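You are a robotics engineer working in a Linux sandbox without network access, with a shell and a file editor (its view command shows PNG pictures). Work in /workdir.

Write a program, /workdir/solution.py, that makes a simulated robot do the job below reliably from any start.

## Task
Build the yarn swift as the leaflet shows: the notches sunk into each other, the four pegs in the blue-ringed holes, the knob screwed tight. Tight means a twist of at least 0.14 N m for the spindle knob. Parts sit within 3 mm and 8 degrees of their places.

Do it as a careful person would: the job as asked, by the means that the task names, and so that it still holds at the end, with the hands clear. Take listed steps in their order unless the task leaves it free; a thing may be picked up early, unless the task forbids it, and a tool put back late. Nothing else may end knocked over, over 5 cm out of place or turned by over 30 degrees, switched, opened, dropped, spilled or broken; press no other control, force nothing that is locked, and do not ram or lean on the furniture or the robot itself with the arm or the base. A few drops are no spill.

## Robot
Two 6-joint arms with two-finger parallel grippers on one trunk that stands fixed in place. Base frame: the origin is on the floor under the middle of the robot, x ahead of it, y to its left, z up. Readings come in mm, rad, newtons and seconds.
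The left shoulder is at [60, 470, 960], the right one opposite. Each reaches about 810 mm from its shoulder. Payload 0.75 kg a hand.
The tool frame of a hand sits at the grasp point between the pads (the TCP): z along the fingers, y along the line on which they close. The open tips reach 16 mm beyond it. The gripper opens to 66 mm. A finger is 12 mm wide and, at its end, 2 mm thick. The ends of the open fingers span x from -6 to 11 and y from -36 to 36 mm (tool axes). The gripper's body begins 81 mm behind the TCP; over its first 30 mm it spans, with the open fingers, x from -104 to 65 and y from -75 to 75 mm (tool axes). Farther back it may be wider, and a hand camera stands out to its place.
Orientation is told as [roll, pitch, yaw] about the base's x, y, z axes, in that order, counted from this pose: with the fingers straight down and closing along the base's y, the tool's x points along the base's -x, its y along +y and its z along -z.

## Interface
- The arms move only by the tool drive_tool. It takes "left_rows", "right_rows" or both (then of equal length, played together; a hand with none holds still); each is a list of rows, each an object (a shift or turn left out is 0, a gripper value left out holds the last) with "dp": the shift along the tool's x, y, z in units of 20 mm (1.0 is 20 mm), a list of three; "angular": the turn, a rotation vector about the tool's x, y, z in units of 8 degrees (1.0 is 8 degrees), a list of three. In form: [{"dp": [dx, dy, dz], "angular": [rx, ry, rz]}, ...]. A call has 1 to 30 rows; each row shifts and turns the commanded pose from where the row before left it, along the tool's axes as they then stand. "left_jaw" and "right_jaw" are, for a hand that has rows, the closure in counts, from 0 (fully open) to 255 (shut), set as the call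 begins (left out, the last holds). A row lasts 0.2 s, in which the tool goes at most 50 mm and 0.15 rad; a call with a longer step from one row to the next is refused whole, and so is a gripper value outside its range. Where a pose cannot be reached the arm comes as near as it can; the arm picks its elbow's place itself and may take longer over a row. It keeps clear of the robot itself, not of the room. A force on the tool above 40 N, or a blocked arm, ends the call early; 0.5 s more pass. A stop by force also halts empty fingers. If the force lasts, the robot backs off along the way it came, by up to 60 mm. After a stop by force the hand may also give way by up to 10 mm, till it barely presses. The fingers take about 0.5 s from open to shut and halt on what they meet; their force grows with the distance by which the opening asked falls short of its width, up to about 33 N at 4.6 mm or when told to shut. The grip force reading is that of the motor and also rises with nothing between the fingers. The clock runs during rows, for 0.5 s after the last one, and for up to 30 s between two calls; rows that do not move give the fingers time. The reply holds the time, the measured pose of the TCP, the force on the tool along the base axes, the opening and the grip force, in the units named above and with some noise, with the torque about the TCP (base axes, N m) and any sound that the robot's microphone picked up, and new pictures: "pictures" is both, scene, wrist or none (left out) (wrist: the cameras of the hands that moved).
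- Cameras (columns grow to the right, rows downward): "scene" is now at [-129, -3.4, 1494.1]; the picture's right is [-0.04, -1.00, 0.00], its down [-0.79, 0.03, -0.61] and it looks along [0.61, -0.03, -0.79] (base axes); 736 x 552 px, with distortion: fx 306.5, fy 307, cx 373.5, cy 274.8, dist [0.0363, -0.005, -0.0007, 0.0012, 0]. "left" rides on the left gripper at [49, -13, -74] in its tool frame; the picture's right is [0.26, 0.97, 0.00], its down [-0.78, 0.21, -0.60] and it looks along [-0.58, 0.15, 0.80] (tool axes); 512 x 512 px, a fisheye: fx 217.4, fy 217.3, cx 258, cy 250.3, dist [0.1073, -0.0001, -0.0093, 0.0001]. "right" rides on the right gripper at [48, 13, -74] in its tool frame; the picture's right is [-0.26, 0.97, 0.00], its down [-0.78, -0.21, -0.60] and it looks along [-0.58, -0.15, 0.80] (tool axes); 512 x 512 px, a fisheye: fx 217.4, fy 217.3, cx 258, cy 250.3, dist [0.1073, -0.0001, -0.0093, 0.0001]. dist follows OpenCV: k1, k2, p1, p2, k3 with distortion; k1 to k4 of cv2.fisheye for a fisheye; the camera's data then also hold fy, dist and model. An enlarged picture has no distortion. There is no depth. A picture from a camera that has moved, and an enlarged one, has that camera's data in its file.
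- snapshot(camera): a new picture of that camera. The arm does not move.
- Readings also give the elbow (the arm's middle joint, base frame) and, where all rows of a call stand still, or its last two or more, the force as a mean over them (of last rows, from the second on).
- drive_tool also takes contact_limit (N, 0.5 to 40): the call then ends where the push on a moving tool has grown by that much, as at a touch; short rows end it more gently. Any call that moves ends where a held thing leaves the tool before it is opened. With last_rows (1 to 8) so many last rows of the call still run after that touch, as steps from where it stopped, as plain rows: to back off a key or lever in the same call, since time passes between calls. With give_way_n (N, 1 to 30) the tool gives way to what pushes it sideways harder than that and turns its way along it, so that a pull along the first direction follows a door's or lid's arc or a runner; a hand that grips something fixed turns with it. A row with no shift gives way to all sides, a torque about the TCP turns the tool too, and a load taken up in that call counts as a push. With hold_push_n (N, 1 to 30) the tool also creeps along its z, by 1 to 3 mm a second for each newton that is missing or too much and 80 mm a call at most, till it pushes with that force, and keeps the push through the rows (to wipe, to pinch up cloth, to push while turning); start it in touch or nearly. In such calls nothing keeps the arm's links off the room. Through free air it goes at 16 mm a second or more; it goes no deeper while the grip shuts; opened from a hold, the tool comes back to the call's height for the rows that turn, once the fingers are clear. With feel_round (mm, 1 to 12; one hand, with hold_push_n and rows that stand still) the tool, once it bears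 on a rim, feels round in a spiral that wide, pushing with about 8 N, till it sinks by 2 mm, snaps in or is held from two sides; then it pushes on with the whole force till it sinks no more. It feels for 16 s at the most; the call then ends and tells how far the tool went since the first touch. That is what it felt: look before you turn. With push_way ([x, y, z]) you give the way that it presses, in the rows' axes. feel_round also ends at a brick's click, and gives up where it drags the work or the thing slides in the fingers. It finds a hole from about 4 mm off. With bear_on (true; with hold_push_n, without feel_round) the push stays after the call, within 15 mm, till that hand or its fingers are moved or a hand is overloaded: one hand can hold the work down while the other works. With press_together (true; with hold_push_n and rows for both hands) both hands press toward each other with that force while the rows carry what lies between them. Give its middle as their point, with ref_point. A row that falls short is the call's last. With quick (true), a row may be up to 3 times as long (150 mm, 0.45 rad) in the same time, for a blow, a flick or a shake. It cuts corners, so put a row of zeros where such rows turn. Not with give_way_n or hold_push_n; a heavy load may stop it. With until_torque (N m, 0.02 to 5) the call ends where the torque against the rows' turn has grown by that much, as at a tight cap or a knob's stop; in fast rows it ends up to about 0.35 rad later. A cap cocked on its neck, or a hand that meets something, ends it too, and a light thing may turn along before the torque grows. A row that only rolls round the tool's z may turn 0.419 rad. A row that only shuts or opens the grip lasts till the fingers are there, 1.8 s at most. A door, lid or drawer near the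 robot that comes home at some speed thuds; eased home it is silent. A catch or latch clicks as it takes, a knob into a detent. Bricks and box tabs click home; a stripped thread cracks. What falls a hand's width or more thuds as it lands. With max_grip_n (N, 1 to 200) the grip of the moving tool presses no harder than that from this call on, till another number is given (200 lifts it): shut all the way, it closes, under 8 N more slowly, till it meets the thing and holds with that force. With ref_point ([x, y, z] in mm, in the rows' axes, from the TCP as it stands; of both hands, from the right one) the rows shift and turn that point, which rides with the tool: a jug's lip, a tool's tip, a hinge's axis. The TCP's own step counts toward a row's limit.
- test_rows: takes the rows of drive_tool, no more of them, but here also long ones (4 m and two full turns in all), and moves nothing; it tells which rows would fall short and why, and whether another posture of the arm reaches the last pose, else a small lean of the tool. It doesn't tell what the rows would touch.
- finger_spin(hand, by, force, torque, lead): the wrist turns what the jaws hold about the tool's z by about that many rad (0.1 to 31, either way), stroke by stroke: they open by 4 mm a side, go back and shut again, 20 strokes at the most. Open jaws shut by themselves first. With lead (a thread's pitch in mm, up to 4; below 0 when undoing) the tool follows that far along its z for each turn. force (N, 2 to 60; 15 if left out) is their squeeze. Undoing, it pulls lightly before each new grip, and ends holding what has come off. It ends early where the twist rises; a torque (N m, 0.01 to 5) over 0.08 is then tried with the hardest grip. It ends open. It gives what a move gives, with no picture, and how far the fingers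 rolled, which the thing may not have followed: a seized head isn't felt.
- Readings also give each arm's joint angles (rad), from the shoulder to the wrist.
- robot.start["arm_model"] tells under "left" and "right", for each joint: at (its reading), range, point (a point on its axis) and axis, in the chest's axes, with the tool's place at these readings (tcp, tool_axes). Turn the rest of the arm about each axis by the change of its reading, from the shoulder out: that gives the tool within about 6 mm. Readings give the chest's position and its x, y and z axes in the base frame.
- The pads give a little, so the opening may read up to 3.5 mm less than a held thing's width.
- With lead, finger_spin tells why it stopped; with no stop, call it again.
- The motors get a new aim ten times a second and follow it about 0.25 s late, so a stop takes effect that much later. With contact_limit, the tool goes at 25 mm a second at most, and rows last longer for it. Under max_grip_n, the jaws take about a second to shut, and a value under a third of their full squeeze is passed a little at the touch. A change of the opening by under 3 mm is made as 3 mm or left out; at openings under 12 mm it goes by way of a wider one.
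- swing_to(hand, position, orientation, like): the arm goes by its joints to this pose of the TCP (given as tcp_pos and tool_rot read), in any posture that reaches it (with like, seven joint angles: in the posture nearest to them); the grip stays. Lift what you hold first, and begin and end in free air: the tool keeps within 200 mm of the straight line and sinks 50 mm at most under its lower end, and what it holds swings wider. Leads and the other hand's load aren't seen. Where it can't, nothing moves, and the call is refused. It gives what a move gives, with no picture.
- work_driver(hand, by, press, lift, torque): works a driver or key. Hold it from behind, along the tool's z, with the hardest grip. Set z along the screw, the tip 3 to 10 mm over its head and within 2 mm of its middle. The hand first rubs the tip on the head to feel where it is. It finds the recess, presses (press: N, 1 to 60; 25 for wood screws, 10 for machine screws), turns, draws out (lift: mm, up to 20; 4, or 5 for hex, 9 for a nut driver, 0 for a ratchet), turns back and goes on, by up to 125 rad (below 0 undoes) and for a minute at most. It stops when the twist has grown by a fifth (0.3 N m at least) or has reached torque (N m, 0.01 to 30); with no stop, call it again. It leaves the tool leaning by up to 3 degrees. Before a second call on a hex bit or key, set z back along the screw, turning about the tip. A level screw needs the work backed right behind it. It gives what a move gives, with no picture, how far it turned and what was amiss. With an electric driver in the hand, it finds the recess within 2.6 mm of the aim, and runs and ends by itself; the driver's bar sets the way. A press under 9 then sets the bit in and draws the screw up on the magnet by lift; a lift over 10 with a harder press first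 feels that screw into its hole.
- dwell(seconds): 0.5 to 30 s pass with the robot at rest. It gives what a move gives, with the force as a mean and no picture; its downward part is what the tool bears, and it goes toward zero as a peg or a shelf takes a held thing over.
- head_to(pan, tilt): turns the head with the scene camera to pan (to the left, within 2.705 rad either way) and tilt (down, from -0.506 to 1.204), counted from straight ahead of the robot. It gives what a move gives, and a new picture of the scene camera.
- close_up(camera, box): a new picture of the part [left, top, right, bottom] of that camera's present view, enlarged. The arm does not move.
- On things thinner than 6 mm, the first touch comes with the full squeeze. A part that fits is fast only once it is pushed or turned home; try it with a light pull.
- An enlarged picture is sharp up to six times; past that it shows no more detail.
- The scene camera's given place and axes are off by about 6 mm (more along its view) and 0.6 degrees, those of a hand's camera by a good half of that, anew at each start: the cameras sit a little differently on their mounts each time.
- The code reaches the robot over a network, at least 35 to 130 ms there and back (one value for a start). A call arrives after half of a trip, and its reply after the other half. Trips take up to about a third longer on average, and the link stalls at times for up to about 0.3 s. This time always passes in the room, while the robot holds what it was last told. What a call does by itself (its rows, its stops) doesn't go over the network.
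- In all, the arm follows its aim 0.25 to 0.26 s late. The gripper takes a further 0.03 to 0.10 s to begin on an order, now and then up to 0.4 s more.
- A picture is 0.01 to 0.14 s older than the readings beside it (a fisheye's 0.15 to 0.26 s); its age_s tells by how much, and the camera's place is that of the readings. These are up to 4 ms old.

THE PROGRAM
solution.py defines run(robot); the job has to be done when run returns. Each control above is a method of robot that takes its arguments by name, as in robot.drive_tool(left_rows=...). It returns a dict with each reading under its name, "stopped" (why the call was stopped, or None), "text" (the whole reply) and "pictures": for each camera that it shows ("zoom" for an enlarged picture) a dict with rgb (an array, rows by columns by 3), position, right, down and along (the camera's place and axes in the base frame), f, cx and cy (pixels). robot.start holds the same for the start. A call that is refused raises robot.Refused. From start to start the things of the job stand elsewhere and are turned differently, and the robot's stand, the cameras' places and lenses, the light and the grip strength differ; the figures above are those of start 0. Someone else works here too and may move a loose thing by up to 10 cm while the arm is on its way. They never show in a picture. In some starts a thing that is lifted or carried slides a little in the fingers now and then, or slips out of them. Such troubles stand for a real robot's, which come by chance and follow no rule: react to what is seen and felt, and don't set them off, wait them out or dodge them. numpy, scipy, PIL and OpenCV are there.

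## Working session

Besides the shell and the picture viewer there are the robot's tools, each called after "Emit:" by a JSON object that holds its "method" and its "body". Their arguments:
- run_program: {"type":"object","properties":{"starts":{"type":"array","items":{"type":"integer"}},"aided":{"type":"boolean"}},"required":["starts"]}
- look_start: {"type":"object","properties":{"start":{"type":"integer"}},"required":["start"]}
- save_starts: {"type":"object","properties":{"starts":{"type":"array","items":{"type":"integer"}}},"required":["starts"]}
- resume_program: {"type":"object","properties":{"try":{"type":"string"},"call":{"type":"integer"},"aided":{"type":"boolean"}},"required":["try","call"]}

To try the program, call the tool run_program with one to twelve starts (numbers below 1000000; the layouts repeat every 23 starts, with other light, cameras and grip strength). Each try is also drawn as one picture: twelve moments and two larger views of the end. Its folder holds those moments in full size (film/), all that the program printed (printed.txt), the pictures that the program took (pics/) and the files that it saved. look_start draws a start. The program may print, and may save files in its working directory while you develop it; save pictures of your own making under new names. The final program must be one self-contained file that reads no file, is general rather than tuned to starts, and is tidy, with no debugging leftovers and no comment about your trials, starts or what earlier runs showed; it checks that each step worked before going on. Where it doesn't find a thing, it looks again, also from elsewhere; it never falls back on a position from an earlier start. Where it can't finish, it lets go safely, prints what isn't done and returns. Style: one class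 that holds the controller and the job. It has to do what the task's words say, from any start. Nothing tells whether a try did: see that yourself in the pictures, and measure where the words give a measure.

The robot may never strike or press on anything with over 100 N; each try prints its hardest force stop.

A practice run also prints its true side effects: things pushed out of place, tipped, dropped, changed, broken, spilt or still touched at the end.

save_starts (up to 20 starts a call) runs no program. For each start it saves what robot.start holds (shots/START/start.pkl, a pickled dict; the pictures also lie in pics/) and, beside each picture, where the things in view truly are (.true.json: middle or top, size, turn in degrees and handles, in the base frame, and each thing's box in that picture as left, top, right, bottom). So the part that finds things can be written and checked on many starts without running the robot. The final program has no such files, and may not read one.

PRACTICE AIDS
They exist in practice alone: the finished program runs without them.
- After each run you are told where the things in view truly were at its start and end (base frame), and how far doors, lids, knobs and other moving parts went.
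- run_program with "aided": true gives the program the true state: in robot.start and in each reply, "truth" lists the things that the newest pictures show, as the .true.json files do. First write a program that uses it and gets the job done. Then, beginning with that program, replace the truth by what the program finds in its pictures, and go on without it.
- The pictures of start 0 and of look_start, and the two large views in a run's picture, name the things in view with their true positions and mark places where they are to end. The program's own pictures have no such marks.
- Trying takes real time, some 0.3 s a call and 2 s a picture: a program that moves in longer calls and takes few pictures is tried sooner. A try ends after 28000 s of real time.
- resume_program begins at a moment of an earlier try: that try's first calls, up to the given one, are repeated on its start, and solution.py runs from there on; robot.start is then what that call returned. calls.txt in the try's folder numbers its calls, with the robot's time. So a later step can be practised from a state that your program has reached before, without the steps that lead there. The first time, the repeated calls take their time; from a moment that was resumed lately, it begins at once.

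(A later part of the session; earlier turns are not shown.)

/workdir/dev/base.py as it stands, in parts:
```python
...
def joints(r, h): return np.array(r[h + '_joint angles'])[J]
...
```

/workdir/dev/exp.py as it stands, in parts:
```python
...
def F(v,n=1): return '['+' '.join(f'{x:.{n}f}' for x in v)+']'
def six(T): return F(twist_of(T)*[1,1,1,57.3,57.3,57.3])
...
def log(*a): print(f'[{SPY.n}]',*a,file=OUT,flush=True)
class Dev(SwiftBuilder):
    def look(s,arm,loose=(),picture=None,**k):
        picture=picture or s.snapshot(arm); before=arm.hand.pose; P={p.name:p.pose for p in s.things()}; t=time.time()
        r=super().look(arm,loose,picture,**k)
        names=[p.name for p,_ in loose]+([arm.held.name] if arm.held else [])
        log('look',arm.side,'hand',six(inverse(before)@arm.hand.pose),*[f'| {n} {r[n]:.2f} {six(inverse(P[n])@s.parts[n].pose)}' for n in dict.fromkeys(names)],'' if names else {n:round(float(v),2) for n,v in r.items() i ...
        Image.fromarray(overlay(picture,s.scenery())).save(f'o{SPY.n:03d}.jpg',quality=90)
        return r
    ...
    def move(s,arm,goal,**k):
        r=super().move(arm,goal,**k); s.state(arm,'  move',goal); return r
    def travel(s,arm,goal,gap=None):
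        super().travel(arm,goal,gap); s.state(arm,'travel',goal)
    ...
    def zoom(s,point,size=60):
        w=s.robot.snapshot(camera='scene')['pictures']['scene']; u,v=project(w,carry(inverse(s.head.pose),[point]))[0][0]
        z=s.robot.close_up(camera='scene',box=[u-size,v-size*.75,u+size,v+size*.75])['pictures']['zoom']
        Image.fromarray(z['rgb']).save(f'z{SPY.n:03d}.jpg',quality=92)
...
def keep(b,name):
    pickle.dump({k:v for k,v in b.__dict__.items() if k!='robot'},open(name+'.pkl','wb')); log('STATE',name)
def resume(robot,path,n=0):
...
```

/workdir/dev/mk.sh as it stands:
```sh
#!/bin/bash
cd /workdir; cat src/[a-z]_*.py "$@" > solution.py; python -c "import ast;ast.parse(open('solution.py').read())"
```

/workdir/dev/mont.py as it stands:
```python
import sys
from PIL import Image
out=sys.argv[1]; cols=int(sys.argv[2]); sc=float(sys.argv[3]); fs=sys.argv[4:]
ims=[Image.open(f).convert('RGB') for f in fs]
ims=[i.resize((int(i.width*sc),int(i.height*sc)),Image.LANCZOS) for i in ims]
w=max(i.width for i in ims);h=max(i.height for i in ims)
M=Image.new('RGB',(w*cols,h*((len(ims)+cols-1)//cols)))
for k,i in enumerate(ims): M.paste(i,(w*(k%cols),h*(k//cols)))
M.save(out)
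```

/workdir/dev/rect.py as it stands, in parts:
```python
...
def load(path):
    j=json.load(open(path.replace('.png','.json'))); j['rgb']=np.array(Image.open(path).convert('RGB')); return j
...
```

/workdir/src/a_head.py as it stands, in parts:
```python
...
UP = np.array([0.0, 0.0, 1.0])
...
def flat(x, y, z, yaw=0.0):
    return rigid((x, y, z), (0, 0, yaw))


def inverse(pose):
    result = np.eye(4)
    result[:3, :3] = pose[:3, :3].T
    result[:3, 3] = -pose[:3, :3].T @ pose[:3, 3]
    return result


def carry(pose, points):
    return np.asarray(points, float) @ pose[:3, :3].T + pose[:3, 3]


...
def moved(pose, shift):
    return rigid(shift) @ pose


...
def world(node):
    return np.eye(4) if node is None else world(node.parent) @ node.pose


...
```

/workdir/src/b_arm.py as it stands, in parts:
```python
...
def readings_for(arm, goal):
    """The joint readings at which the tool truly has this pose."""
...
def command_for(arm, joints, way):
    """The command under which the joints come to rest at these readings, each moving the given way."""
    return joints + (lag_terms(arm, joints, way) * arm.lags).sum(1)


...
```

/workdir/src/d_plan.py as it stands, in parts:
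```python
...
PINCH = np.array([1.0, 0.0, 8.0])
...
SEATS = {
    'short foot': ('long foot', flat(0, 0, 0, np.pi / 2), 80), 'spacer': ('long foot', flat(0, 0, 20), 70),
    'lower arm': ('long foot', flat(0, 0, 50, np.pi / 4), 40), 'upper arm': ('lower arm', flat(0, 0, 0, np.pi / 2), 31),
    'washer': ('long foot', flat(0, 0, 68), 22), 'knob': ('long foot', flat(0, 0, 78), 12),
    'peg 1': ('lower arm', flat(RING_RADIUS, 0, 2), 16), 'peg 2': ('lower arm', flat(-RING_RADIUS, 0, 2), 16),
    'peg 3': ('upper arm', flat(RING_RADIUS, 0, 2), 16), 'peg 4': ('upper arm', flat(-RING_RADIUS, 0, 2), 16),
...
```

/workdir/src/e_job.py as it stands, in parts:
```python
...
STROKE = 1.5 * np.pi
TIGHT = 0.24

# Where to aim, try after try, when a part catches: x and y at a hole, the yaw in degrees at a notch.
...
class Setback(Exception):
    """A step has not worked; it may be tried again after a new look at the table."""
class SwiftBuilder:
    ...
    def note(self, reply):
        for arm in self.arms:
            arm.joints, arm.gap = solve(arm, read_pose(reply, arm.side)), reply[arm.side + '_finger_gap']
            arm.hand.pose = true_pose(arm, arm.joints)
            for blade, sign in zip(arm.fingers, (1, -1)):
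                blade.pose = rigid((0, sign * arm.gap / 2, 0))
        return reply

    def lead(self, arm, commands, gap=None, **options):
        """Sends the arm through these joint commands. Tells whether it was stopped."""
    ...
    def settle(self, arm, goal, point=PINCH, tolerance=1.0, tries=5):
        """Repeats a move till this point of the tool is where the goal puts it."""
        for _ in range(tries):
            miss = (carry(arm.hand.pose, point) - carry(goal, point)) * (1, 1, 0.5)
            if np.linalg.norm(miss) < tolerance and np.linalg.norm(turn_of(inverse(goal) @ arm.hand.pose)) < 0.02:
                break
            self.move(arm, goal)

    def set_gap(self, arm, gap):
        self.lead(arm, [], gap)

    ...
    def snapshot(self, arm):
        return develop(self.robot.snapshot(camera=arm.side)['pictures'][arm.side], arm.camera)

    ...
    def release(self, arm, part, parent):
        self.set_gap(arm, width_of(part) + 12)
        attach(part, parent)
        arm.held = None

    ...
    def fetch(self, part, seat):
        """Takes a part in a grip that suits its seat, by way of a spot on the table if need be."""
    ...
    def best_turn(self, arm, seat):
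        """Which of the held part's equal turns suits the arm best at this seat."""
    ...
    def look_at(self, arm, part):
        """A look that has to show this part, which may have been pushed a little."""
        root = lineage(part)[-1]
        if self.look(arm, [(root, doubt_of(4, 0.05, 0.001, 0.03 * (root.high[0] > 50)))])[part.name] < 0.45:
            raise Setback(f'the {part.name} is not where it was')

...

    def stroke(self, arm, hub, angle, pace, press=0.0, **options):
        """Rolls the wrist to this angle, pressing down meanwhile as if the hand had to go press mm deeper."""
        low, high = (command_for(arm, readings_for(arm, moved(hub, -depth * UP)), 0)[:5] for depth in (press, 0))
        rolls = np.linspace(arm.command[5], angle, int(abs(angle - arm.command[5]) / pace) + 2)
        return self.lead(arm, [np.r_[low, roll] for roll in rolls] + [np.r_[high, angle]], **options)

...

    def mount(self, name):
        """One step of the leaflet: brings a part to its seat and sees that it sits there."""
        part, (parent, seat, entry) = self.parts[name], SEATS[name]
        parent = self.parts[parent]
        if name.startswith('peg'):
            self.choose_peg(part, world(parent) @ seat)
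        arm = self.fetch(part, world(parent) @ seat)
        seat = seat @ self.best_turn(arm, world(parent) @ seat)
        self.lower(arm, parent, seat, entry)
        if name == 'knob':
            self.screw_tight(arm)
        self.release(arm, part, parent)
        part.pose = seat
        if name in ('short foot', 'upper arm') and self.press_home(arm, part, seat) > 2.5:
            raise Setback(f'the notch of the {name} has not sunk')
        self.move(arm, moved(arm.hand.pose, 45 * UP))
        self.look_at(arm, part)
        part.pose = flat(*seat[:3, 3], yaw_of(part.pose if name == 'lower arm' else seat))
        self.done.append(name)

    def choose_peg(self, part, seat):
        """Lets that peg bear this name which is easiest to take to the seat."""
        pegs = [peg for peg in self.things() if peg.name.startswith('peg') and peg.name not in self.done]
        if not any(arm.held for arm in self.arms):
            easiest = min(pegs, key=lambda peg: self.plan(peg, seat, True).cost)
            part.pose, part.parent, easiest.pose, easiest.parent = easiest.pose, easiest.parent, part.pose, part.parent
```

```bash
cd /workdir && python - <<'E'
import re
s=open('src/e_job.py').read()
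a=s.index("    def stroke(self, arm, hub"); b=s.index("    def mount(self, name):")
s=s[:a]+'''    def roll(self, arm, angle, pace, **options):
        """Turns the wrist alone to this angle. Tells whether it was stopped."""
        rolls = np.linspace(arm.command[5], angle, int(abs(angle - arm.command[5]) / pace) + 2)[1:]
        return self.lead(arm, [np.r_[arm.command[:5], roll] for roll in rolls], **options)

    def stroke(self, arm, hub, angle, pace, press, torque):
        """Rolls the wrist while pressing down as if the hand had to go press mm below the hub.

        Tells whether the twist has grown to the given torque."""
        low, high = (command_for(arm, readings_for(arm, moved(hub, -depth * UP)), 0)[:5] for depth in (press, 0))
        self.lead(arm, [np.r_[low, arm.command[5]]])
        if self.roll(arm, angle, pace, until_torque=torque):
            return True
        self.lead(arm, [np.r_[high, arm.command[5]]])
        return False

    def screw_tight(self, arm):
        """Turns the knob down till it is tight. The hand's push keeps the swift from turning along."""
        knob, foot, start = self.parts['knob'], self.parts['long foot'], arm.hand.pose
        hub, turned, snug = start, 0.0, False
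        for _ in range(24):
            if arm.joints[5] > STROKE / 2 - 0.3:
                self.release(arm, knob, foot)
                knob.pose = flat(0, 0, max(85 - turned / (2 * np.pi), 78))
                self.roll(arm, -STROKE / 2, 0.38)
                self.look_at(arm, foot)
                hub = moved(start, carry(world(knob), (0, 0, 14 + PINCH[2])) - start[:3, 3])
                self.settle(arm, hub, np.zeros(3), 1.5, 3)
                self.set_gap(arm, 0)
                if arm.gap < 25:
                    raise Setback('the fingers missed the knob')
            before = arm.joints[5]
            if not snug:
                snug = self.stroke(arm, hub, STROKE / 2, 0.25, 17, SNUG)
            elif self.stroke(arm, hub, before + 0.7, 0.04, 24, TIGHT):
                return
            else:
                snug = False
            turned += arm.joints[5] - before
        raise Setback('the knob does not get tight')

'''+s[b:]
s=s.replace("TIGHT = 0.24\n","SNUG, TIGHT = 0.1, 0.24\n")
open('src/e_job.py','w').write(s)
E
cat > dev/x3.py <<'E'
def run(robot):
    b=resume(robot,'015_start24/washer.pkl',178); P=b.parts
    b.mount('knob'); keep(b,'pegs')
    b.mount('peg 1'); b.mount('peg 2')
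E
dev/mk.sh dev/exp.py dev/x3.py
```

```text
(no output)
```

Emit:
{"method": "resume_program", "body": {"try": "015_start24", "call": 178}}

```text
start 24: the program crashed; ended at 630 s after 181 calls; force stops 0; side effects: none; picture: runs/023_start24/film.png
truly, at the start (base frame, mm): long swift foot middle [437.0, -93.0, 785.0], turned -14.0 degrees; short swift foot middle [452.0, 125.0, 750.0], turned -19.0 degrees; tall spacer middle [605.0, -222.0, 755.0], turned -146.0 degrees; lower swift arm middle [490.0, 446.0, 749.0], turned 125.0 degrees; upper swift arm middle [506.0, 270.0, 749.0], turned 1.0 degrees; nylon washer middle [367.0, -406.0, 745.0], turned 141.0 degrees; skein peg middle [601.0, -315.0, 802.0], turned -96.0 degrees; skein peg middle [597.0, -358.0, 802.0], turned -96.0 degrees; skein peg middle [593.0, -401.0, 802.0], turned -96.0 degrees; skein peg middle [588.0, -444.0, 802.0], turned -96.0 degrees; yarn guide post middle [584.0, -486.0, 810.0], turned -96.0 degrees; spindle knob middle [451.0, -378.0, 751.0], turned 118.0 degrees; peg block middle [593.0, -401.0, 752.0], turned -96.0 degrees
truly, at the end (base frame, mm): long swift foot middle [372.0, -39.0, 785.0], turned -87.0 degrees; short swift foot middle [370.0, 1.0, 750.0], turned -177.0 degrees; tall spacer middle [370.0, 2.0, 775.0], turned -147.0 degrees; lower swift arm middle [370.0, 2.0, 799.0], turned -56.0 degrees; upper swift arm middle [370.0, 2.0, 799.0], turned 34.0 degrees; nylon washer middle [370.0, 2.0, 813.0], turned 43.0 degrees; skein peg middle [432.0, -94.0, 849.0], turned -128.0 degrees; skein peg middle [311.0, 90.0, 856.0], turned -41.0 degrees; skein peg middle [593.0, -400.0, 802.0], turned -96.0 degrees; skein peg middle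 [589.0, -443.0, 802.0], turned -96.0 degrees; yarn guide post middle [584.0, -486.0, 810.0], turned -96.0 degrees; spindle knob middle [370.0, 1.0, 830.0], turned -54.0 degrees
Traceback (most recent call last):
  File "solution.py", line 1528, in run
    b.mount('peg 1'); b.mount('peg 2')
                      ~~~~~~~^^^^^^^^^
  File "solution.py", line 1438, in mount
    self.look_at(arm, part)
    ~~~~~~~~~~~~^^^^^^^^^^^
  File "solution.py", line 1360, in look_at
    raise Setback(f'the {part.name} is not where it was')
<run_path>.Setback: the peg 2 is not where it was
```

```bash
cd /workdir && cut -c1-210 runs/023*/out.txt | grep -v "  move" | head -120
```

```text
[178] TAKE knob right at [-1 0 12] z [0.00 0.00 -1.00] cpu 0
[179] travel [0.9 -0.9 -0.7 0.2 0.1 -0.6] F [4 2 -2] gap 54.5
[180] look right hand [-0.0 -0.0 0.1 0.0 0.1 -0.0] | knob 0.87 [0.5 0.2 -0.0 -0.0 -0.0 0.0] 
[182] look right hand [0.0 0.0 -0.1 -0.0 0.0 0.0] | knob 0.91 [0.1 -0.0 -0.0 -0.0 -0.0 -0.0] 
[184]   gap  F [-2 -1 2] gap 30.4
[186] look right hand [-0.0 -0.1 -0.0 -0.0 -0.0 0.0] | knob 0.86 [0.2 0.1 -0.3 -0.1 -0.2 0.0] 
[188] travel [-3.0 2.4 2.0 -0.1 0.0 0.2] F [-4 -6 -1] gap 30.4
[189] look right hand [-0.0 -0.0 0.9 -0.0 -0.0 0.0] | long foot 0.99 [0.0 0.1 0.0 0.0 0.0 -0.0] | knob 0.78 [0.1 -0.1 -0.3 0.0 -0.1 -0.0] 
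[191] look right hand [0.0 -0.0 -0.1 0.0 0.0 -0.0] | knob 0.77 [0.1 0.0 0.0 0.2 -0.1 -0.0] 
[195]   stroke (2.356194490192345, 0.25, 17, 0.1) q6 2.36 tcp [1.5 -1.4 108.2] M 0.03 F -5.7
[195] RELEASE knob [2.0 -1.1 9.3 1.0 -0.4 -1.9]
[196]   gap  F [-2 -3 -1] gap 42.5
[198] look right hand [0.2 -0.1 -0.1 0.0 0.0 -0.0] | long foot 1.00 [2.0 -2.6 -0.0 -0.0 -0.0 -3.0] 
[201]   gap  F [-5 -7 0] gap 30.4
[204]   stroke (2.356194490192345, 0.25, 17, 0.1) q6 2.35 tcp [1.2 -1.6 105.1] M 0.03 F -5.9
[205]   gap  F [1 -1 -0] gap 42.5
[207] look right hand [0.1 -0.1 -0.0 -0.0 -0.0 -0.0] | long foot 0.99 [1.5 -2.0 -0.0 0.0 0.0 -0.4] 
[209]   gap  F [4 5 -0] gap 30.4
[212]   stroke (2.356194490192345, 0.25, 17, 0.1) q6 2.36 tcp [1.6 -1.5 104.6] M 0.02 F 0.2
[213]   gap  F [-2 -3 0] gap 42.5
[215] look right hand [0.1 -0.1 0.2 -0.0 0.0 -0.0] | long foot 1.00 [1.6 -2.3 0.0 0.0 0.0 -0.9] 
[217]   gap  F [4 7 0] gap 30.4
[220]   stroke (2.356194490192345, 0.25, 17, 0.1) q6 2.36 tcp [0.6 -1.6 103.3] M 0.02 F 0.0
[221]   gap  F [-3 -4 -2] gap 42.5
[223] look right hand [0.1 -0.1 -0.0 0.0 0.0 -0.0] | long foot 0.99 [1.4 -1.4 -0.0 -0.0 -0.0 -1.8] 
[225]   gap  F [5 6 0] gap 30.4
[228]   stroke (2.356194490192345, 0.25, 17, 0.1) q6 2.36 tcp [1.4 -1.4 101.9] M 0.01 F 0.2
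[229]   gap  F [-3 -3 -0] gap 42.5
[231] look right hand [0.1 -0.1 -0.1 -0.0 -0.0 -0.0] | long foot 0.99 [1.3 -1.1 -0.0 -0.0 0.0 -0.7] 
[233]   gap  F [3 6 -0] gap 30.4
[236]   stroke (2.356194490192345, 0.25, 17, 0.1) q6 2.36 tcp [1.9 -2.3 102.1] M 0.03 F 0.9
[237]   gap  F [2 1 -0] gap 42.5
[239] look right hand [0.1 -0.1 0.1 0.0 0.0 -0.0] | long foot 0.99 [2.2 -2.2 0.0 -0.0 -0.0 -2.0] 
[241]   gap  F [5 8 0] gap 30.4
[244]   stroke (2.356194490192345, 0.25, 17, 0.1) q6 2.36 tcp [0.8 -1.5 101.0] M 0.02 F -0.4
[245]   gap  F [-2 -2 -1] gap 42.5
[247] look right hand [0.0 -0.1 -0.0 -0.0 0.0 -0.0] | long foot 0.99 [1.6 -0.7 -0.0 -0.0 0.0 -0.6] 
[249]   gap  F [5 7 -0] gap 30.4
[251]   ! drive_tool ['stopped in row 21 (right hand): the torque grew by the amount asked; the commanded pose is'] M [0.14, 0.05, -0.19] [0.04, -0.06, 0.03]
[252]   stroke (2.356194490192345, 0.25, 17, 0.1) q6 2.31 tcp [-2.4 2.2 100.3] M -0.07 F 2.2
[253]   gap  F [3 5 -0] gap 42.5
[255] look right hand [-0.1 0.1 -0.1 -0.0 -0.0 -0.0] | long foot 0.98 [-2.5 2.7 -0.0 0.0 0.0 -0.6] 
[258]   gap  F [-4 -6 -0] gap 30.2
[260]   ! drive_tool ['stopped in row 6 (right hand): the torque grew by the amount asked; the commanded pose is '] M [0.07, -0.01, -0.1] [-0.03, -0.04, 0.01]
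[261]   stroke (np.float64(-1.6832296702197362), 0.04, 24, 0.24) q6 -2.2 tcp [-4.6 4.0 99.3] M -0.01 F 1.9
[262]   gap  F [-1 -1 -1] gap 42.5
[264] look right hand [-0.2 0.2 0.0 -0.0 -0.0 -0.0] | long foot 0.99 [-4.5 3.1 0.0 0.0 0.0 -0.7] 
[264] STATE pegs
[264] TAKE peg 1 right at [0 0 50] z [-0.29 -0.29 -0.91] cpu 4
[266] travel [-0.1 0.9 -0.2 0.1 0.4 0.2] F [2 1 -1] gap 38.5
[267] look right hand [0.2 -0.0 0.4 0.0 -0.0 -0.0] | block 1.00 [-0.3 0.1 0.0 0.0 -0.0 0.1] 
[269] look right hand [0.2 -0.0 0.4 0.0 -0.0 -0.0] | block 1.00 [-0.1 -0.1 0.0 -0.0 -0.0 0.1] 
[271]   gap  F [-1 0 3] gap 12.4
[273] look right hand [0.0 -0.2 -0.1 0.0 -0.0 0.0] | peg 1 0.67 [0.0 0.4 -0.2 0.7 -0.4 -0.0] 
[274] travel [-2.6 2.2 -1.0 0.1 0.1 0.3] F [-0 1 1] gap 12.4
[275] look right hand [0.1 0.0 0.2 0.0 -0.1 -0.0] | long foot 0.98 [0.3 0.1 0.0 -0.0 0.0 -0.2] | peg 1 0.88 [-0.6 -1.0 0.7 -0.7 -0.1 0.0] 
[277] look right hand [0.1 -0.0 0.1 0.0 -0.0 -0.0] | peg 1 0.93 [0.4 0.4 -0.4 0.0 0.3 -0.0] 
[280] RELEASE peg 1 [0.1 1.2 2.4 0.0 -0.0 149.9]
[281]   gap  F [1 2 1] gap 26.5
[283] look right hand [0.0 0.0 -0.0 0.0 -0.0 0.0] | long foot 0.99 [0.2 -0.1 -0.0 -0.0 0.0 0.1] 
[283] TAKE peg 2 right at [0 0 50] z [-0.29 -0.29 -0.91] cpu 6
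[284] travel [1.0 -1.9 1.9 0.2 -0.3 -0.5] F [2 1 2] gap 38.3
[285] look right hand [0.1 -0.0 0.3 -0.0 -0.0 0.0] | block 1.00 [0.3 0.5 0.0 0.0 -0.0 -0.2] 
[287] look right hand [0.1 -0.0 0.2 -0.0 -0.0 0.0] | block 1.00 [-0.1 -0.1 0.0 0.0 -0.0 -0.1] 
[289]   gap  F [0 0 2] gap 12.4
[291] look right hand [-0.1 -0.0 -0.1 0.0 -0.0 0.0] | peg 2 0.68 [0.2 0.7 -0.3 1.1 -0.5 -0.0] 
[293] travel [-1.0 0.5 -0.9 -0.2 0.0 0.1] F [0 0 1] gap 12.4
[294] look right hand [0.1 0.1 0.2 -0.1 0.0 -0.0] | long foot 0.98 [-0.3 0.1 -0.0 -0.0 0.0 0.0] | peg 2 0.56 [-0.3 -0.8 0.1 -1.0 0.5 0.0] 
[296] look right hand [0.0 0.0 -0.1 -0.0 0.0 0.0] | peg 2 0.49 [0.1 0.3 -0.1 0.7 -0.5 0.0] 
[304] look right hand [0.0 -0.1 0.0 0.0 -0.0 0.0] | long foot 1.00 [-0.1 0.1 0.0 0.0 -0.0 0.1] | peg 2 0.54 [0.0 0.0 -0.0 -0.2 0.2 -0.0] 
[311] look right hand [-0.1 -0.2 -0.0 0.0 0.0 -0.0] | long foot 1.00 [-0.2 -0.0 -0.0 0.0 0.0 -0.0] | peg 2 0.55 [0.0 -0.1 -0.0 -0.1 0.0 0.0] 
[316] look right hand [-0.0 0.0 0.0 0.0 0.0 -0.0] | long foot 0.95 [0.1 -0.1 -0.0 0.0 0.0 0.1] | peg 2 0.51 [-0.5 0.4 0.0 0.3 0.4 -0.0] 
[321] look right hand [0.0 0.0 0.1 0.0 0.0 -0.0] | long foot 1.00 [-0.0 0.0 0.0 -0.0 0.0 -0.0] | peg 2 0.58 [0.5 -0.3 0.1 -0.4 -0.2 0.0] 
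[328] look right hand [-0.1 -0.0 -0.0 -0.0 0.0 -0.0] | long foot 0.98 [-0.1 -0.3 -0.0 0.0 -0.0 -0.1] | peg 2 0.58 [0.0 0.0 0.1 0.0 -0.1 0.0] 
[333] look right hand [-0.0 -0.1 -0.0 -0.0 0.0 0.0] | long foot 0.98 [0.5 0.3 -0.0 0.0 -0.0 -0.1] | peg 2 0.61 [-0.1 -0.2 0.1 -0.4 0.3 -0.0] 
[338] look right hand [0.1 0.0 0.1 -0.0 0.0 -0.0] | long foot 0.98 [-0.1 0.4 0.0 -0.0 0.0 -0.1] | peg 2 0.65 [-0.0 0.1 -0.0 -0.0 0.1 -0.0] 
[345] look right hand [0.0 0.1 -0.0 0.0 0.0 -0.0] | long foot 0.98 [0.1 -0.1 -0.0 -0.0 0.0 0.0] | peg 2 0.55 [0.1 0.1 -0.0 -0.0 0.1 -0.0] 
[352] look right hand [0.1 0.0 0.1 -0.0 -0.0 -0.0] | long foot 0.98 [-0.2 0.1 0.0 -0.0 0.0 -0.1] | peg 2 0.61 [-0.1 -0.0 -0.1 -0.0 0.1 -0.0] 
[356] RELEASE peg 2 [-0.1 -0.5 2.6 -0.0 0.6 -165.1]
[357]   gap  F [0 0 0] gap 26.5
[359] look right hand [-0.2 -0.0 -0.1 0.0 0.0 -0.0] | long foot 1.00 [-0.1 -1.2 -0.0 0.0 -0.0 0.2] 
```

View /workdir/runs/023_start24/film.png

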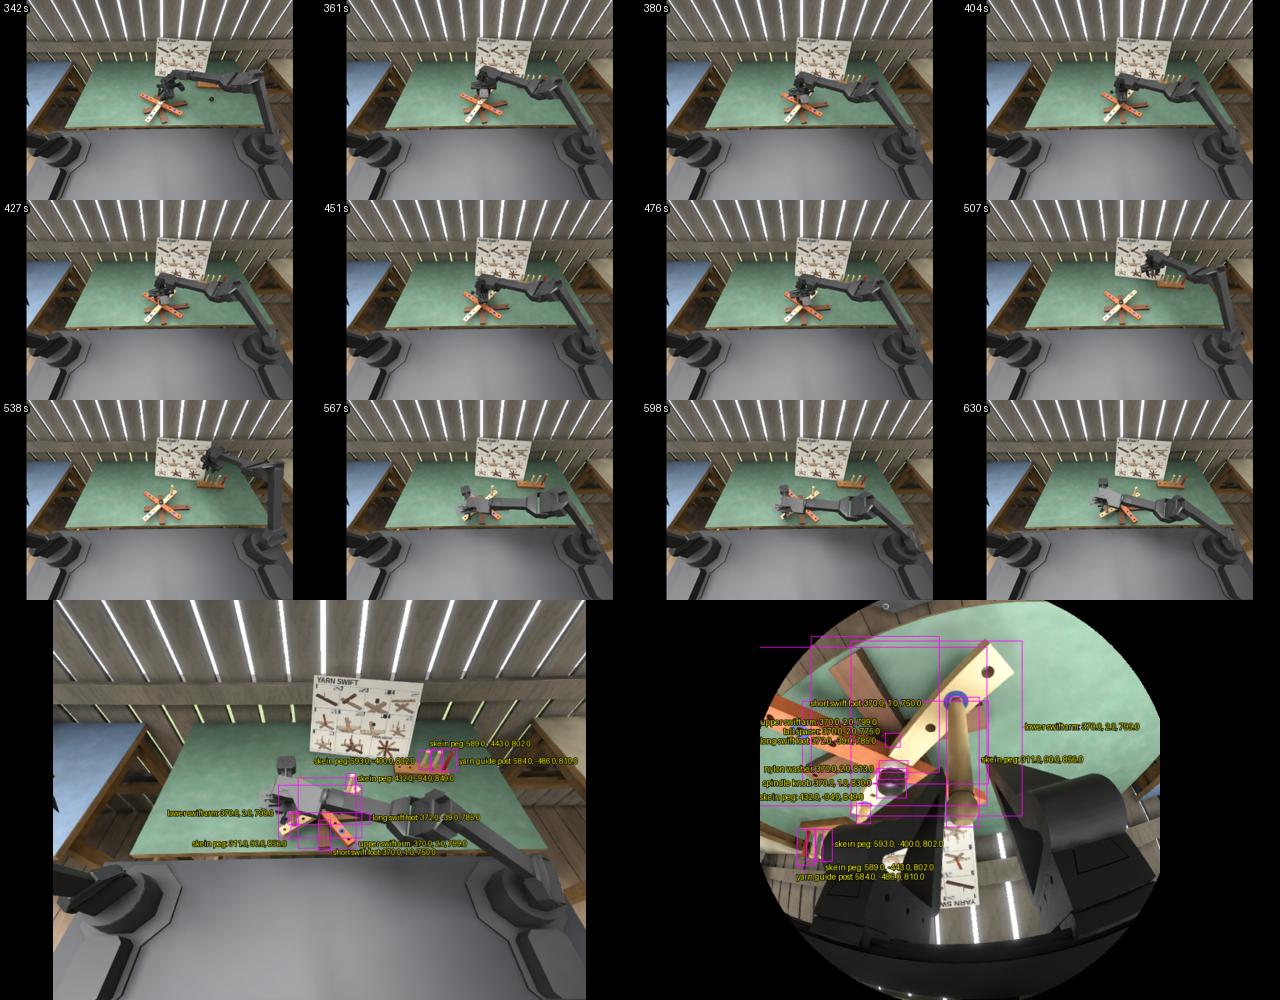

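```bash
cd /workdir && awk -F'[][]' '$2>=274 && $2<=322' runs/023*/out.txt | grep -v look | cut -c1-120; rm -f pics/m.png; python dev/mont.py pics/m.png 3 0.62 runs/023_start24/o277.jpg runs/023_start24/o283.jpg runs/023_start24/o291.jpg runs/023_start24/o296.jpg runs/023_start24/o304.jpg runs/023_start24/o359.jpg
```

```text
[274] travel [-2.6 2.2 -1.0 0.1 0.1 0.3] F [-0 1 1] gap 12.4
[276]   move [-0.9 -0.9 -1.7 -0.3 0.1 -0.0] F [-1 -1 1] gap 12.4
[278]   move [0.3 0.3 1.1 0.2 0.1 0.2] F [3 5 -1] gap 12.4
[279]   move [0.9 -0.3 -0.9 -0.0 -0.1 -0.1] F [-1 -0 -0] gap 12.4
[280]   move [0.9 0.8 0.2 0.0 0.0 -0.1] F [1 -0 2] gap 12.4
[280] RELEASE peg 1 [0.1 1.2 2.4 0.0 -0.0 149.9]
[281]   gap  F [1 2 1] gap 26.5
[282]   move [0.4 -0.5 1.9 0.2 -0.4 -0.1] F [1 1 -2] gap 26.5
[283] TAKE peg 2 right at [0 0 50] z [-0.29 -0.29 -0.91] cpu 6
[284] travel [1.0 -1.9 1.9 0.2 -0.3 -0.5] F [2 1 2] gap 38.3
[286]   move [-0.1 0.3 -0.4 0.1 -0.2 -0.0] F [1 1 2] gap 38.3
[288]   move [0.9 0.4 -0.8 -0.2 0.2 0.2] F [1 1 1] gap 38.3
[289]   gap  F [0 0 2] gap 12.4
[290]   move [0.0 -0.0 -0.1 0.1 -0.1 -0.1] F [0 -1 -3] gap 12.4
[293] travel [-1.0 0.5 -0.9 -0.2 0.0 0.1] F [0 0 1] gap 12.4
[295]   move [0.6 -1.7 -4.6 -0.6 0.0 0.2] F [-1 -4 0] gap 12.4
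[297]   move [0.5 0.1 2.6 0.3 -0.1 -0.1] F [1 3 -1] gap 12.4
[298]   move [1.1 0.5 0.9 0.2 -0.1 -0.3] F [-2 -6 -0] gap 12.4
[299]   move [0.3 0.5 0.9 -0.1 0.1 0.0] F [2 3 -1] gap 12.4
[300]   move [0.5 0.0 1.1 -0.0 0.0 0.2] F [0 1 1] gap 12.4
[301]   move [0.3 1.0 2.9 0.2 -0.1 -0.0] F [0 1 4] gap 12.4
[302]   move [1.9 2.7 7.1 0.7 -0.4 0.1] F [0 1 7] gap 12.4
[303]   move [1.0 -0.4 -0.4 0.2 -0.0 -0.1] F [-1 0 -2] gap 12.4
[305]   move [0.9 1.0 1.2 0.1 -0.0 -0.1] F [-0 -6 1] gap 12.4
[306]   move [0.4 0.2 1.4 0.4 -0.1 0.1] F [2 8 -1] gap 12.4
[307]   move [-0.3 0.7 0.4 0.1 0.1 0.0] F [-2 -6 -0] gap 12.4
[308]   move [0.9 2.1 4.5 0.5 -0.5 0.1] F [1 2 7] gap 12.4
[309]   move [1.6 2.7 6.7 0.8 -0.5 0.2] F [1 3 9] gap 12.4
[310]   move [0.3 -0.6 -1.0 -0.3 -0.1 -0.2] F [0 0 -2] gap 12.4
[312]   move [0.5 -0.6 1.0 0.1 -0.1 0.1] F [-1 -6 -1] gap 12.4
[313]   move [0.4 0.0 0.1 -0.0 -0.0 -0.0] F [-2 -5 0] gap 12.4
[314]   move [1.5 1.0 6.1 0.5 -0.5 -0.1] F [-1 -0 6] gap 12.4
[315]   move [0.4 -0.2 -0.5 -0.2 -0.0 -0.3] F [1 2 -3] gap 12.4
[317]   move [-0.4 -0.1 0.5 -0.2 -0.2 -0.0] F [-1 -3 -0] gap 12.4
[318]   move [1.2 1.6 4.0 0.3 -0.2 -0.1] F [0 -0 6] gap 12.4
[319]   move [2.1 2.7 6.5 0.6 -0.5 -0.0] F [0 4 8] gap 12.4
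[320]   move [1.4 0.3 1.1 -0.0 -0.1 -0.2] F [-1 -2 -2] gap 12.4
[322]   move [1.5 1.5 -0.3 0.1 -0.1 0.2] F [-2 -6 -0] gap 12.4
```

View /workdir/pics/m.png

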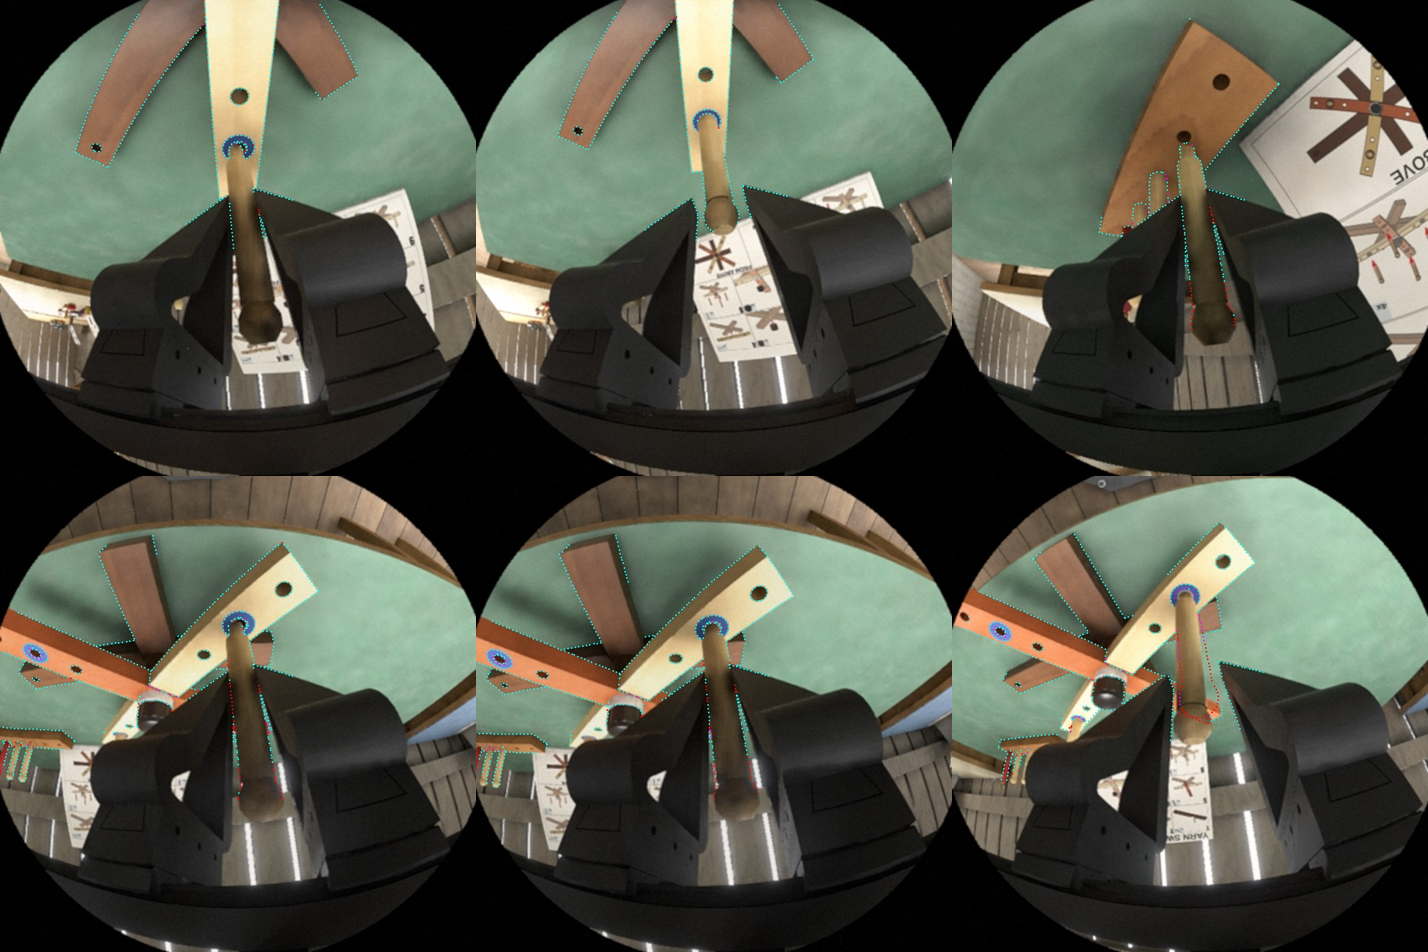

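```bash
cd /workdir && head -3 runs/023*/calls.txt | cut -c1-200; tail -2 runs/023*/calls.txt | cut -c1-200; python - <<'E'
import json,glob
t=json.load(open(glob.glob('/workdir/shots/1/pics/*scene.true.json')[0]))
print({k:v for k,v in t.items() if k!='things'})
for x in t['things']: print(x)
E
```

```text
1 0.8 s swing_to
2 7.4 s drive_tool
3 10.7 s drive_tool
358 629.7 s drive_tool
359 629.8 s snapshot
{'time_s': 0.0}
{'name': 'long swift foot', 'centre': [437.0, -93.0, 785.0], 'size': [320.0, 36.0, 90.0], 'yaw': -14.0, 'tilt': 0, 'foot_top_z': [740.0, 830.0], 'box': [393, 201, 432, 303]}
{'name': 'short swift foot', 'centre': [452.0, 125.0, 750.0], 'size': [240.0, 36.0, 20.0], 'yaw': -19.0, 'tilt': 0, 'foot_top_z': [740.0, 760.0], 'box': [305, 206, 354, 281]}
{'name': 'tall spacer', 'centre': [605.0, -222.0, 755.0], 'size': [34.0, 34.0, 30.0], 'yaw': -146.0, 'tilt': 0, 'foot_top_z': [740.0, 770.0], 'box': [450, 192, 464, 209]}
{'name': 'lower swift arm', 'centre': [490.0, 446.0, 749.0], 'size': [320.0, 30.0, 18.0], 'yaw': 125.0, 'tilt': 0, 'foot_top_z': [740.0, 758.0], 'box': [150, 199, 273, 260]}
{'name': 'upper swift arm', 'centre': [506.0, 270.0, 749.0], 'size': [320.0, 30.0, 18.0], 'yaw': 1.0, 'tilt': 0, 'foot_top_z': [740.0, 758.0], 'box': [263, 182, 294, 276]}
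{'name': 'nylon washer', 'centre': [367.0, -406.0, 745.0], 'size': [32.0, 32.0, 10.0], 'yaw': 141.0, 'tilt': 0, 'foot_top_z': [740.0, 750.0], 'box': [534, 267, 548, 280]}
{'name': 'skein peg', 'centre': [601.0, -315.0, 802.0], 'size': [17.0, 17.0, 109.0], 'yaw': -96.0, 'tilt': 0, 'foot_top_z': [748.0, 857.0], 'box': [489, 172, 504, 201]}
{'name': 'skein peg', 'centre': [597.0, -358.0, 802.0], 'size': [17.0, 17.0, 109.0], 'yaw': -96.0, 'tilt': 0, 'foot_top_z': [748.0, 857.0], 'box': [505, 174, 521, 203]}
{'name': 'skein peg', 'centre': [593.0, -401.0, 802.0], 'size': [17.0, 17.0, 109.0], 'yaw': -96.0, 'tilt': 0, 'foot_top_z': [748.0, 857.0], 'box': [520, 174, 538, 204]}
{'name': 'skein peg', 'centre': [588.0, -444.0, 802.0], 'size': [17.0, 17.0, 109.0], 'yaw': -96.0, 'tilt': 0, 'foot_top_z': [748.0, 857.0], 'box': [536, 176, 556, 205]}
{'name': 'yarn guide post', 'centre': [584.0, -486.0, 810.0], 'size': [19.0, 14.0, 124.0], 'yaw': -96.0, 'tilt': 0, 'foot_top_z': [748.0, 872.0], 'box': [552, 175, 576, 206]}
{'name': 'spindle knob', 'centre': [451.0, -378.0, 751.0], 'size': [32.0, 32.0, 22.0], 'yaw': 118.0, 'tilt': 0, 'foot_top_z': [740.0, 762.0], 'box': [516, 239, 530, 252]}
{'name': 'peg block', 'centre': [593.0, -401.0, 752.0], 'size': [210.0, 60.0, 24.0], 'yaw': -96.0, 'tilt': 0, 'foot_top_z': [740.0, 764.0], 'box': [482, 191, 564, 220]}
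```

```bash
cd /workdir && cat >> dev/exp.py <<'E'
def truth(b,arm,tag,*names):
    r=b.robot.snapshot(camera=arm.side if arm else 'scene')
    log('TRUTH',tag,*[f"| {t['name'][:10]} {F(t['centre'],0)} y{t['yaw']:.0f} t{t['tilt']}" for t in r.get('truth') or [] if any(n in t['name'] for n in names) and (t['centre'][2]>812 or 'peg' not in t['name'])])
E
cat > dev/x3.py <<'E'
def run(robot):
    b=resume(robot,'023_start24/pegs.pkl',264); P=b.parts
    for name in ('peg 1','peg 2'):
        part,(parent,seat,entry)=P[name],SEATS[name]; parent=P[parent]
        b.choose_peg(part,world(parent)@seat)
        arm=b.fetch(part,world(parent)@seat)
        seat=seat@b.best_turn(arm,world(parent)@seat)
        goal=lambda h: world(parent)@moved(seat,h*UP)@inverse(part.pose)
        b.travel(arm,goal(36)); b.look_at(arm,P['long foot'])
        b.move(arm,goal(20),step=5); b.look(arm); b.settle(arm,goal(20),carry(part.pose,(0,0,0)),.9,3)
        for h in (12,6,0,-4,-8,-12,-16,-20,-25,-30,0):
            b.move(arm,goal(h),step=4,free=False)
            truth(b,arm,f'h{h} est {six(inverse(world(parent)@seat)@world(part))}','peg','lower','long')
        b.release(arm,part,parent); part.pose=seat
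        b.move(arm,moved(arm.hand.pose,45*UP)); b.look(arm); b.done.append(name)
        truth(b,arm,'left','peg','lower','long')
E
dev/mk.sh dev/exp.py dev/x3.py
```

```text
(no output)
```

Emit:
{"method": "resume_program", "body": {"try": "023_start24", "call": 264, "aided": true}}

```text
start 24: the program ran to its end; ended at 601 s after 85 calls; force stops 0; side effects: none; picture: runs/024_start24/film.png
truly, at the start (base frame, mm): long swift foot middle [437.0, -93.0, 785.0], turned -14.0 degrees; short swift foot middle [452.0, 125.0, 750.0], turned -19.0 degrees; tall spacer middle [605.0, -222.0, 755.0], turned -146.0 degrees; lower swift arm middle [490.0, 446.0, 749.0], turned 125.0 degrees; upper swift arm middle [506.0, 270.0, 749.0], turned 1.0 degrees; nylon washer middle [367.0, -406.0, 745.0], turned 141.0 degrees; skein peg middle [601.0, -315.0, 802.0], turned -96.0 degrees; skein peg middle [597.0, -358.0, 802.0], turned -96.0 degrees; skein peg middle [593.0, -401.0, 802.0], turned -96.0 degrees; skein peg middle [588.0, -444.0, 802.0], turned -96.0 degrees; yarn guide post middle [584.0, -486.0, 810.0], turned -96.0 degrees; spindle knob middle [451.0, -378.0, 751.0], turned 118.0 degrees; peg block middle [593.0, -401.0, 752.0], turned -96.0 degrees
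truly, at the end (base frame, mm): long swift foot middle [372.0, -38.0, 785.0], turned -87.0 degrees; short swift foot middle [370.0, 1.0, 750.0], turned -177.0 degrees; tall spacer middle [370.0, 1.0, 775.0], turned -141.0 degrees; lower swift arm middle [371.0, 2.0, 799.0], turned -43.0 degrees; upper swift arm middle [371.0, 2.0, 799.0], turned 47.0 degrees; nylon washer middle [371.0, 1.0, 813.0], turned 50.0 degrees; skein peg middle [451.0, -73.0, 846.0], turned -73.0 degrees; skein peg middle [290.0, 77.0, 846.0], turned -13.0 degrees; skein peg middle [593.0, -401.0, 802.0], turned -96.0 degrees; skein peg middle [589.0, -444.0, 802.0], turned -96.0 degrees; yarn guide post middle [584.0, -487.0, 810.0], turned -96.0 degrees; spindle knob middle [370.0, 1.0, 830.0], turned -55.0 degrees
```

```bash
cd /workdir && grep -A1 -B1 TRUTH runs/024*/out.txt | grep -v "^--" | cut -c1-250
```

```text
[281]   move [0.4 0.3 1.6 0.2 -0.1 -0.2] F [1 1 2] gap 12.4
[282] TRUTH h12 est [0.3 -0.5 13.6 -0.1 -0.1 -0.2] | long swift [372 -39 785] y-87 t0 | lower swif [370 1 799] y-42 t1 | skein peg [451 -72 860] y-73 t1
[283]   move [1.1 -0.0 1.4 0.2 -0.1 -0.2] F [1 1 0] gap 12.4
[284] TRUTH h6 est [-0.2 -1.2 7.4 -0.1 -0.1 -0.2] | long swift [372 -39 785] y-87 t0 | lower swif [370 1 799] y-42 t0 | skein peg [451 -73 854] y-73 t0
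[285]   move [0.5 -0.4 1.1 0.2 0.1 -0.3] F [1 1 2] gap 12.4
[286] TRUTH h0 est [-0.3 -0.3 1.1 -0.0 -0.2 -0.3] | long swift [372 -39 785] y-87 t0 | lower swif [370 1 799] y-42 t0 | skein peg [451 -73 848] y-73 t0
[287]   move [0.7 -0.5 1.3 0.1 -0.1 -0.3] F [1 1 3] gap 12.4
[288] TRUTH h-4 est [-0.6 -0.6 -2.7 -0.2 -0.1 -0.3] | long swift [372 -39 785] y-87 t0 | lower swif [370 1 799] y-42 t1 | skein peg [451 -73 844] y-73 t1
[289]   move [1.2 -0.3 3.3 0.1 -0.3 0.0] F [0 -0 5] gap 12.4
[290] TRUTH h-8 est [-0.7 -1.3 -4.7 -0.3 0.0 0.0] | long swift [372 -39 785] y-87 t0 | lower swif [371 1 800] y-42 t3 | skein peg [452 -73 842] y-73 t1
[291]   move [2.1 -0.1 6.3 0.2 -0.5 0.1] F [-1 -2 8] gap 12.4
[292] TRUTH h-12 est [-0.7 -2.4 -5.6 -0.5 -0.1 0.1] | long swift [372 -39 785] y-87 t0 | lower swif [371 1 800] y-42 t3 | skein peg [453 -73 841] y-73 t0
[293]   move [3.8 1.7 9.5 0.8 -0.8 0.2] F [0 -1 9] gap 12.4
[294] TRUTH h-16 est [0.8 -5.2 -6.5 -1.0 -0.5 0.2] | long swift [373 -39 785] y-87 t0 | lower swif [371 1 800] y-40 t4 | skein peg [454 -71 841] y-72 t0
[295]   move [4.9 2.7 12.5 0.9 -1.3 0.4] F [1 2 12] gap 12.4
[296] TRUTH h-20 est [1.5 -7.0 -7.5 -1.5 -0.5 0.4] | long swift [373 -39 785] y-87 t0 | lower swif [371 1 800] y-39 t4 | skein peg [456 -70 840] y-72 t1
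[297]   move [6.1 3.0 16.6 1.0 -1.9 0.3] F [-0 -1 16] gap 12.4
[298] TRUTH h-25 est [1.3 -8.8 -8.3 -2.1 -0.4 0.3] | long swift [373 -39 785] y-87 t0 | lower swif [371 1 800] y-39 t5 | skein peg [457 -70 839] y-72 t2
[299]   move [8.3 3.5 20.6 1.5 -2.2 0.5] F [1 -0 18] gap 12.4
[300] TRUTH h-30 est [1.4 -11.5 -9.3 -2.6 -0.8 0.5] | long swift [373 -39 785] y-87 t0 | lower swif [371 1 800] y-38 t5 | skein peg [460 -70 838] y-72 t5
[301]   move [2.1 -0.7 0.3 -0.0 0.1 0.1] F [2 1 -2] gap 12.4
[302] TRUTH h0 est [-1.3 -1.7 0.3 0.1 0.0 0.1] | long swift [372 -39 785] y-87 t0 | lower swif [370 2 799] y-43 t1 | skein peg [453 -74 848] y-73 t4
[302] RELEASE peg 1 [2.0 0.8 0.3 0.0 0.1 150.1]
[305] look right hand [-0.1 -0.1 0.1 -0.0 0.0 0.0] {'long foot': 0.99, 'short foot': 1.0, 'lower arm': 0.99, 'peg 1': 0.98, 'finger': 1.0}
[306] TRUTH left | long swift [372 -39 785] y-87 t0 | lower swif [370 2 799] y-43 t0 | skein peg [451 -73 846] y-73 t0
[306] TAKE peg 2 right at [0 0 50] z [-0.35 -0.20 -0.91] cpu 2
[324]   move [0.1 -0.8 -0.5 0.1 -0.0 -0.2] F [0 2 1] gap 12.4
[325] TRUTH h12 est [-0.2 0.7 11.5 -0.1 0.0 -0.2] | long swift [372 -39 785] y-87 t0 | lower swif [370 2 799] y-43 t0 | skein peg [451 -73 846] y-73 t0 | skein peg [289 76 858] y-13 t0
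[326]   move [0.2 0.2 2.3 0.2 0.0 -0.2] F [-1 -0 2] gap 12.4
[327] TRUTH h6 est [-0.1 -0.3 8.3 -0.2 -0.1 -0.2] | long swift [372 -39 785] y-87 t0 | lower swif [370 2 799] y-43 t0 | skein peg [451 -73 846] y-73 t0 | skein peg [289 77 854] y-13 t0
[328]   move [0.2 -0.1 0.4 0.5 -0.0 -0.2] F [0 1 1] gap 12.4
[329] TRUTH h0 est [-0.1 -0.4 0.4 -0.5 -0.1 -0.2] | long swift [372 -39 785] y-87 t0 | lower swif [370 2 799] y-43 t0 | skein peg [451 -73 847] y-73 t0 | skein peg [289 77 847] y-13 t1
[330]   move [-0.1 -0.6 1.1 0.2 0.1 -0.1] F [-2 -4 1] gap 12.4
[331] TRUTH h-4 est [0.1 0.5 -2.9 -0.1 -0.1 -0.1] | long swift [372 -39 785] y-87 t0 | lower swif [370 2 800] y-42 t2 | skein peg [450 -71 851] y-73 t2 | skein peg [289 76 843] y-13 t0
[332]   move [1.6 1.4 4.2 0.7 -0.3 0.0] F [-0 -3 2] gap 12.4
[333] TRUTH h-8 est [-1.5 -2.4 -3.7 -0.7 0.2 0.0] | long swift [372 -39 785] y-87 t0 | lower swif [370 2 800] y-44 t3 | skein peg [447 -73 852] y-75 t3 | skein peg [290 78 843] y-13 t1
[334]   move [1.9 1.8 6.8 0.9 -0.7 -0.0] F [0 2 7] gap 12.4
[335] TRUTH h-12 est [-2.0 -3.2 -5.2 -1.0 0.4 -0.0] | long swift [372 -39 785] y-87 t0 | lower swif [370 2 800] y-45 t3 | skein peg [446 -73 853] y-75 t3 | skein peg [291 79 841] y-13 t1
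[336]   move [2.6 2.8 10.1 0.9 -0.8 0.4] F [-2 -3 9] gap 12.4
[337] TRUTH h-16 est [-2.5 -4.4 -5.8 -1.1 0.6 0.4] | long swift [372 -39 785] y-87 t0 | lower swif [370 2 800] y-45 t4 | skein peg [445 -74 854] y-76 t4 | skein peg [291 80 840] y-12 t1
[338]   move [4.3 4.5 13.1 1.5 -1.3 0.5] F [1 3 13] gap 12.6
[339] TRUTH h-20 est [-4.1 -7.1 -6.8 -1.7 0.9 0.5] | long swift [372 -39 785] y-87 t0 | lower swif [370 2 800] y-47 t4 | skein peg [443 -75 855] y-77 t4 | skein peg [293 82 839] y-12 t2
[340]   move [4.7 4.7 17.8 1.7 -1.3 0.2] F [0 -1 14] gap 12.6
[341] TRUTH h-25 est [-4.4 -7.6 -7.1 -2.0 0.9 0.2] | long swift [372 -39 785] y-87 t0 | lower swif [370 2 800] y-47 t4 | skein peg [442 -76 856] y-78 t4 | skein peg [293 82 839] y-13 t2
[342]   move [5.8 6.6 21.9 2.2 -1.6 0.5] F [1 -0 18] gap 12.6
[343] TRUTH h-30 est [-5.4 -10.3 -7.9 -2.5 1.1 0.5] | long swift [372 -38 785] y-87 t0 | lower swif [370 2 800] y-49 t5 | skein peg [440 -77 856] y-79 t5 | skein peg [294 84 839] y-13 t3
[344]   move [0.2 0.2 0.1 0.1 -0.4 -0.1] F [1 0 -2] gap 12.4
[345] TRUTH h0 est [-0.6 -0.4 0.2 -0.2 0.4 -0.1] | long swift [372 -38 785] y-87 t0 | lower swif [371 2 799] y-43 t0 | skein peg [451 -73 847] y-74 t0 | skein peg [289 77 847] y-14 t2
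[345] RELEASE peg 2 [0.3 0.7 0.2 0.4 0.3 -150.1]
[348] look right hand [0.1 0.1 -0.0 0.0 -0.0 0.0] {'long foot': 0.99, 'short foot': 0.97, 'lower arm': 0.93, 'upper arm': 0.89, 'washer': 0.2, 'knob': 1.0, 'block': 1.0, 'post': 1.0, 'peg 1': 1.0, 'peg 2': 0.77, 'peg 3': 0.74, 'peg 4': 0.79, 'finger'
[349] TRUTH left | long swift [372 -38 785] y-87 t0 | lower swif [371 2 799] y-43 t0 | skein peg [451 -73 846] y-73 t0 | skein peg [290 77 846] y-13 t0
```

```bash
cd /workdir && cat > dev/x4.py <<'E'
def run(robot):
    b=resume(robot,'023_start24/pegs.pkl',0); P=b.parts
    b.note(b.robot.dwell(seconds=0.5)); arm=b.arms[1]
    truth(b,arm,'now','peg','arm','long','washer')
    b.zoom(world(P['long foot'])[:3,3]+70*UP,70)
    truth(b,None,'now','peg','arm','long','washer')
    b.robot.dwell(seconds=10)
    truth(b,None,'later','peg','arm','long','washer')
E
dev/mk.sh dev/exp.py dev/x4.py
```

```text
(no output)
```

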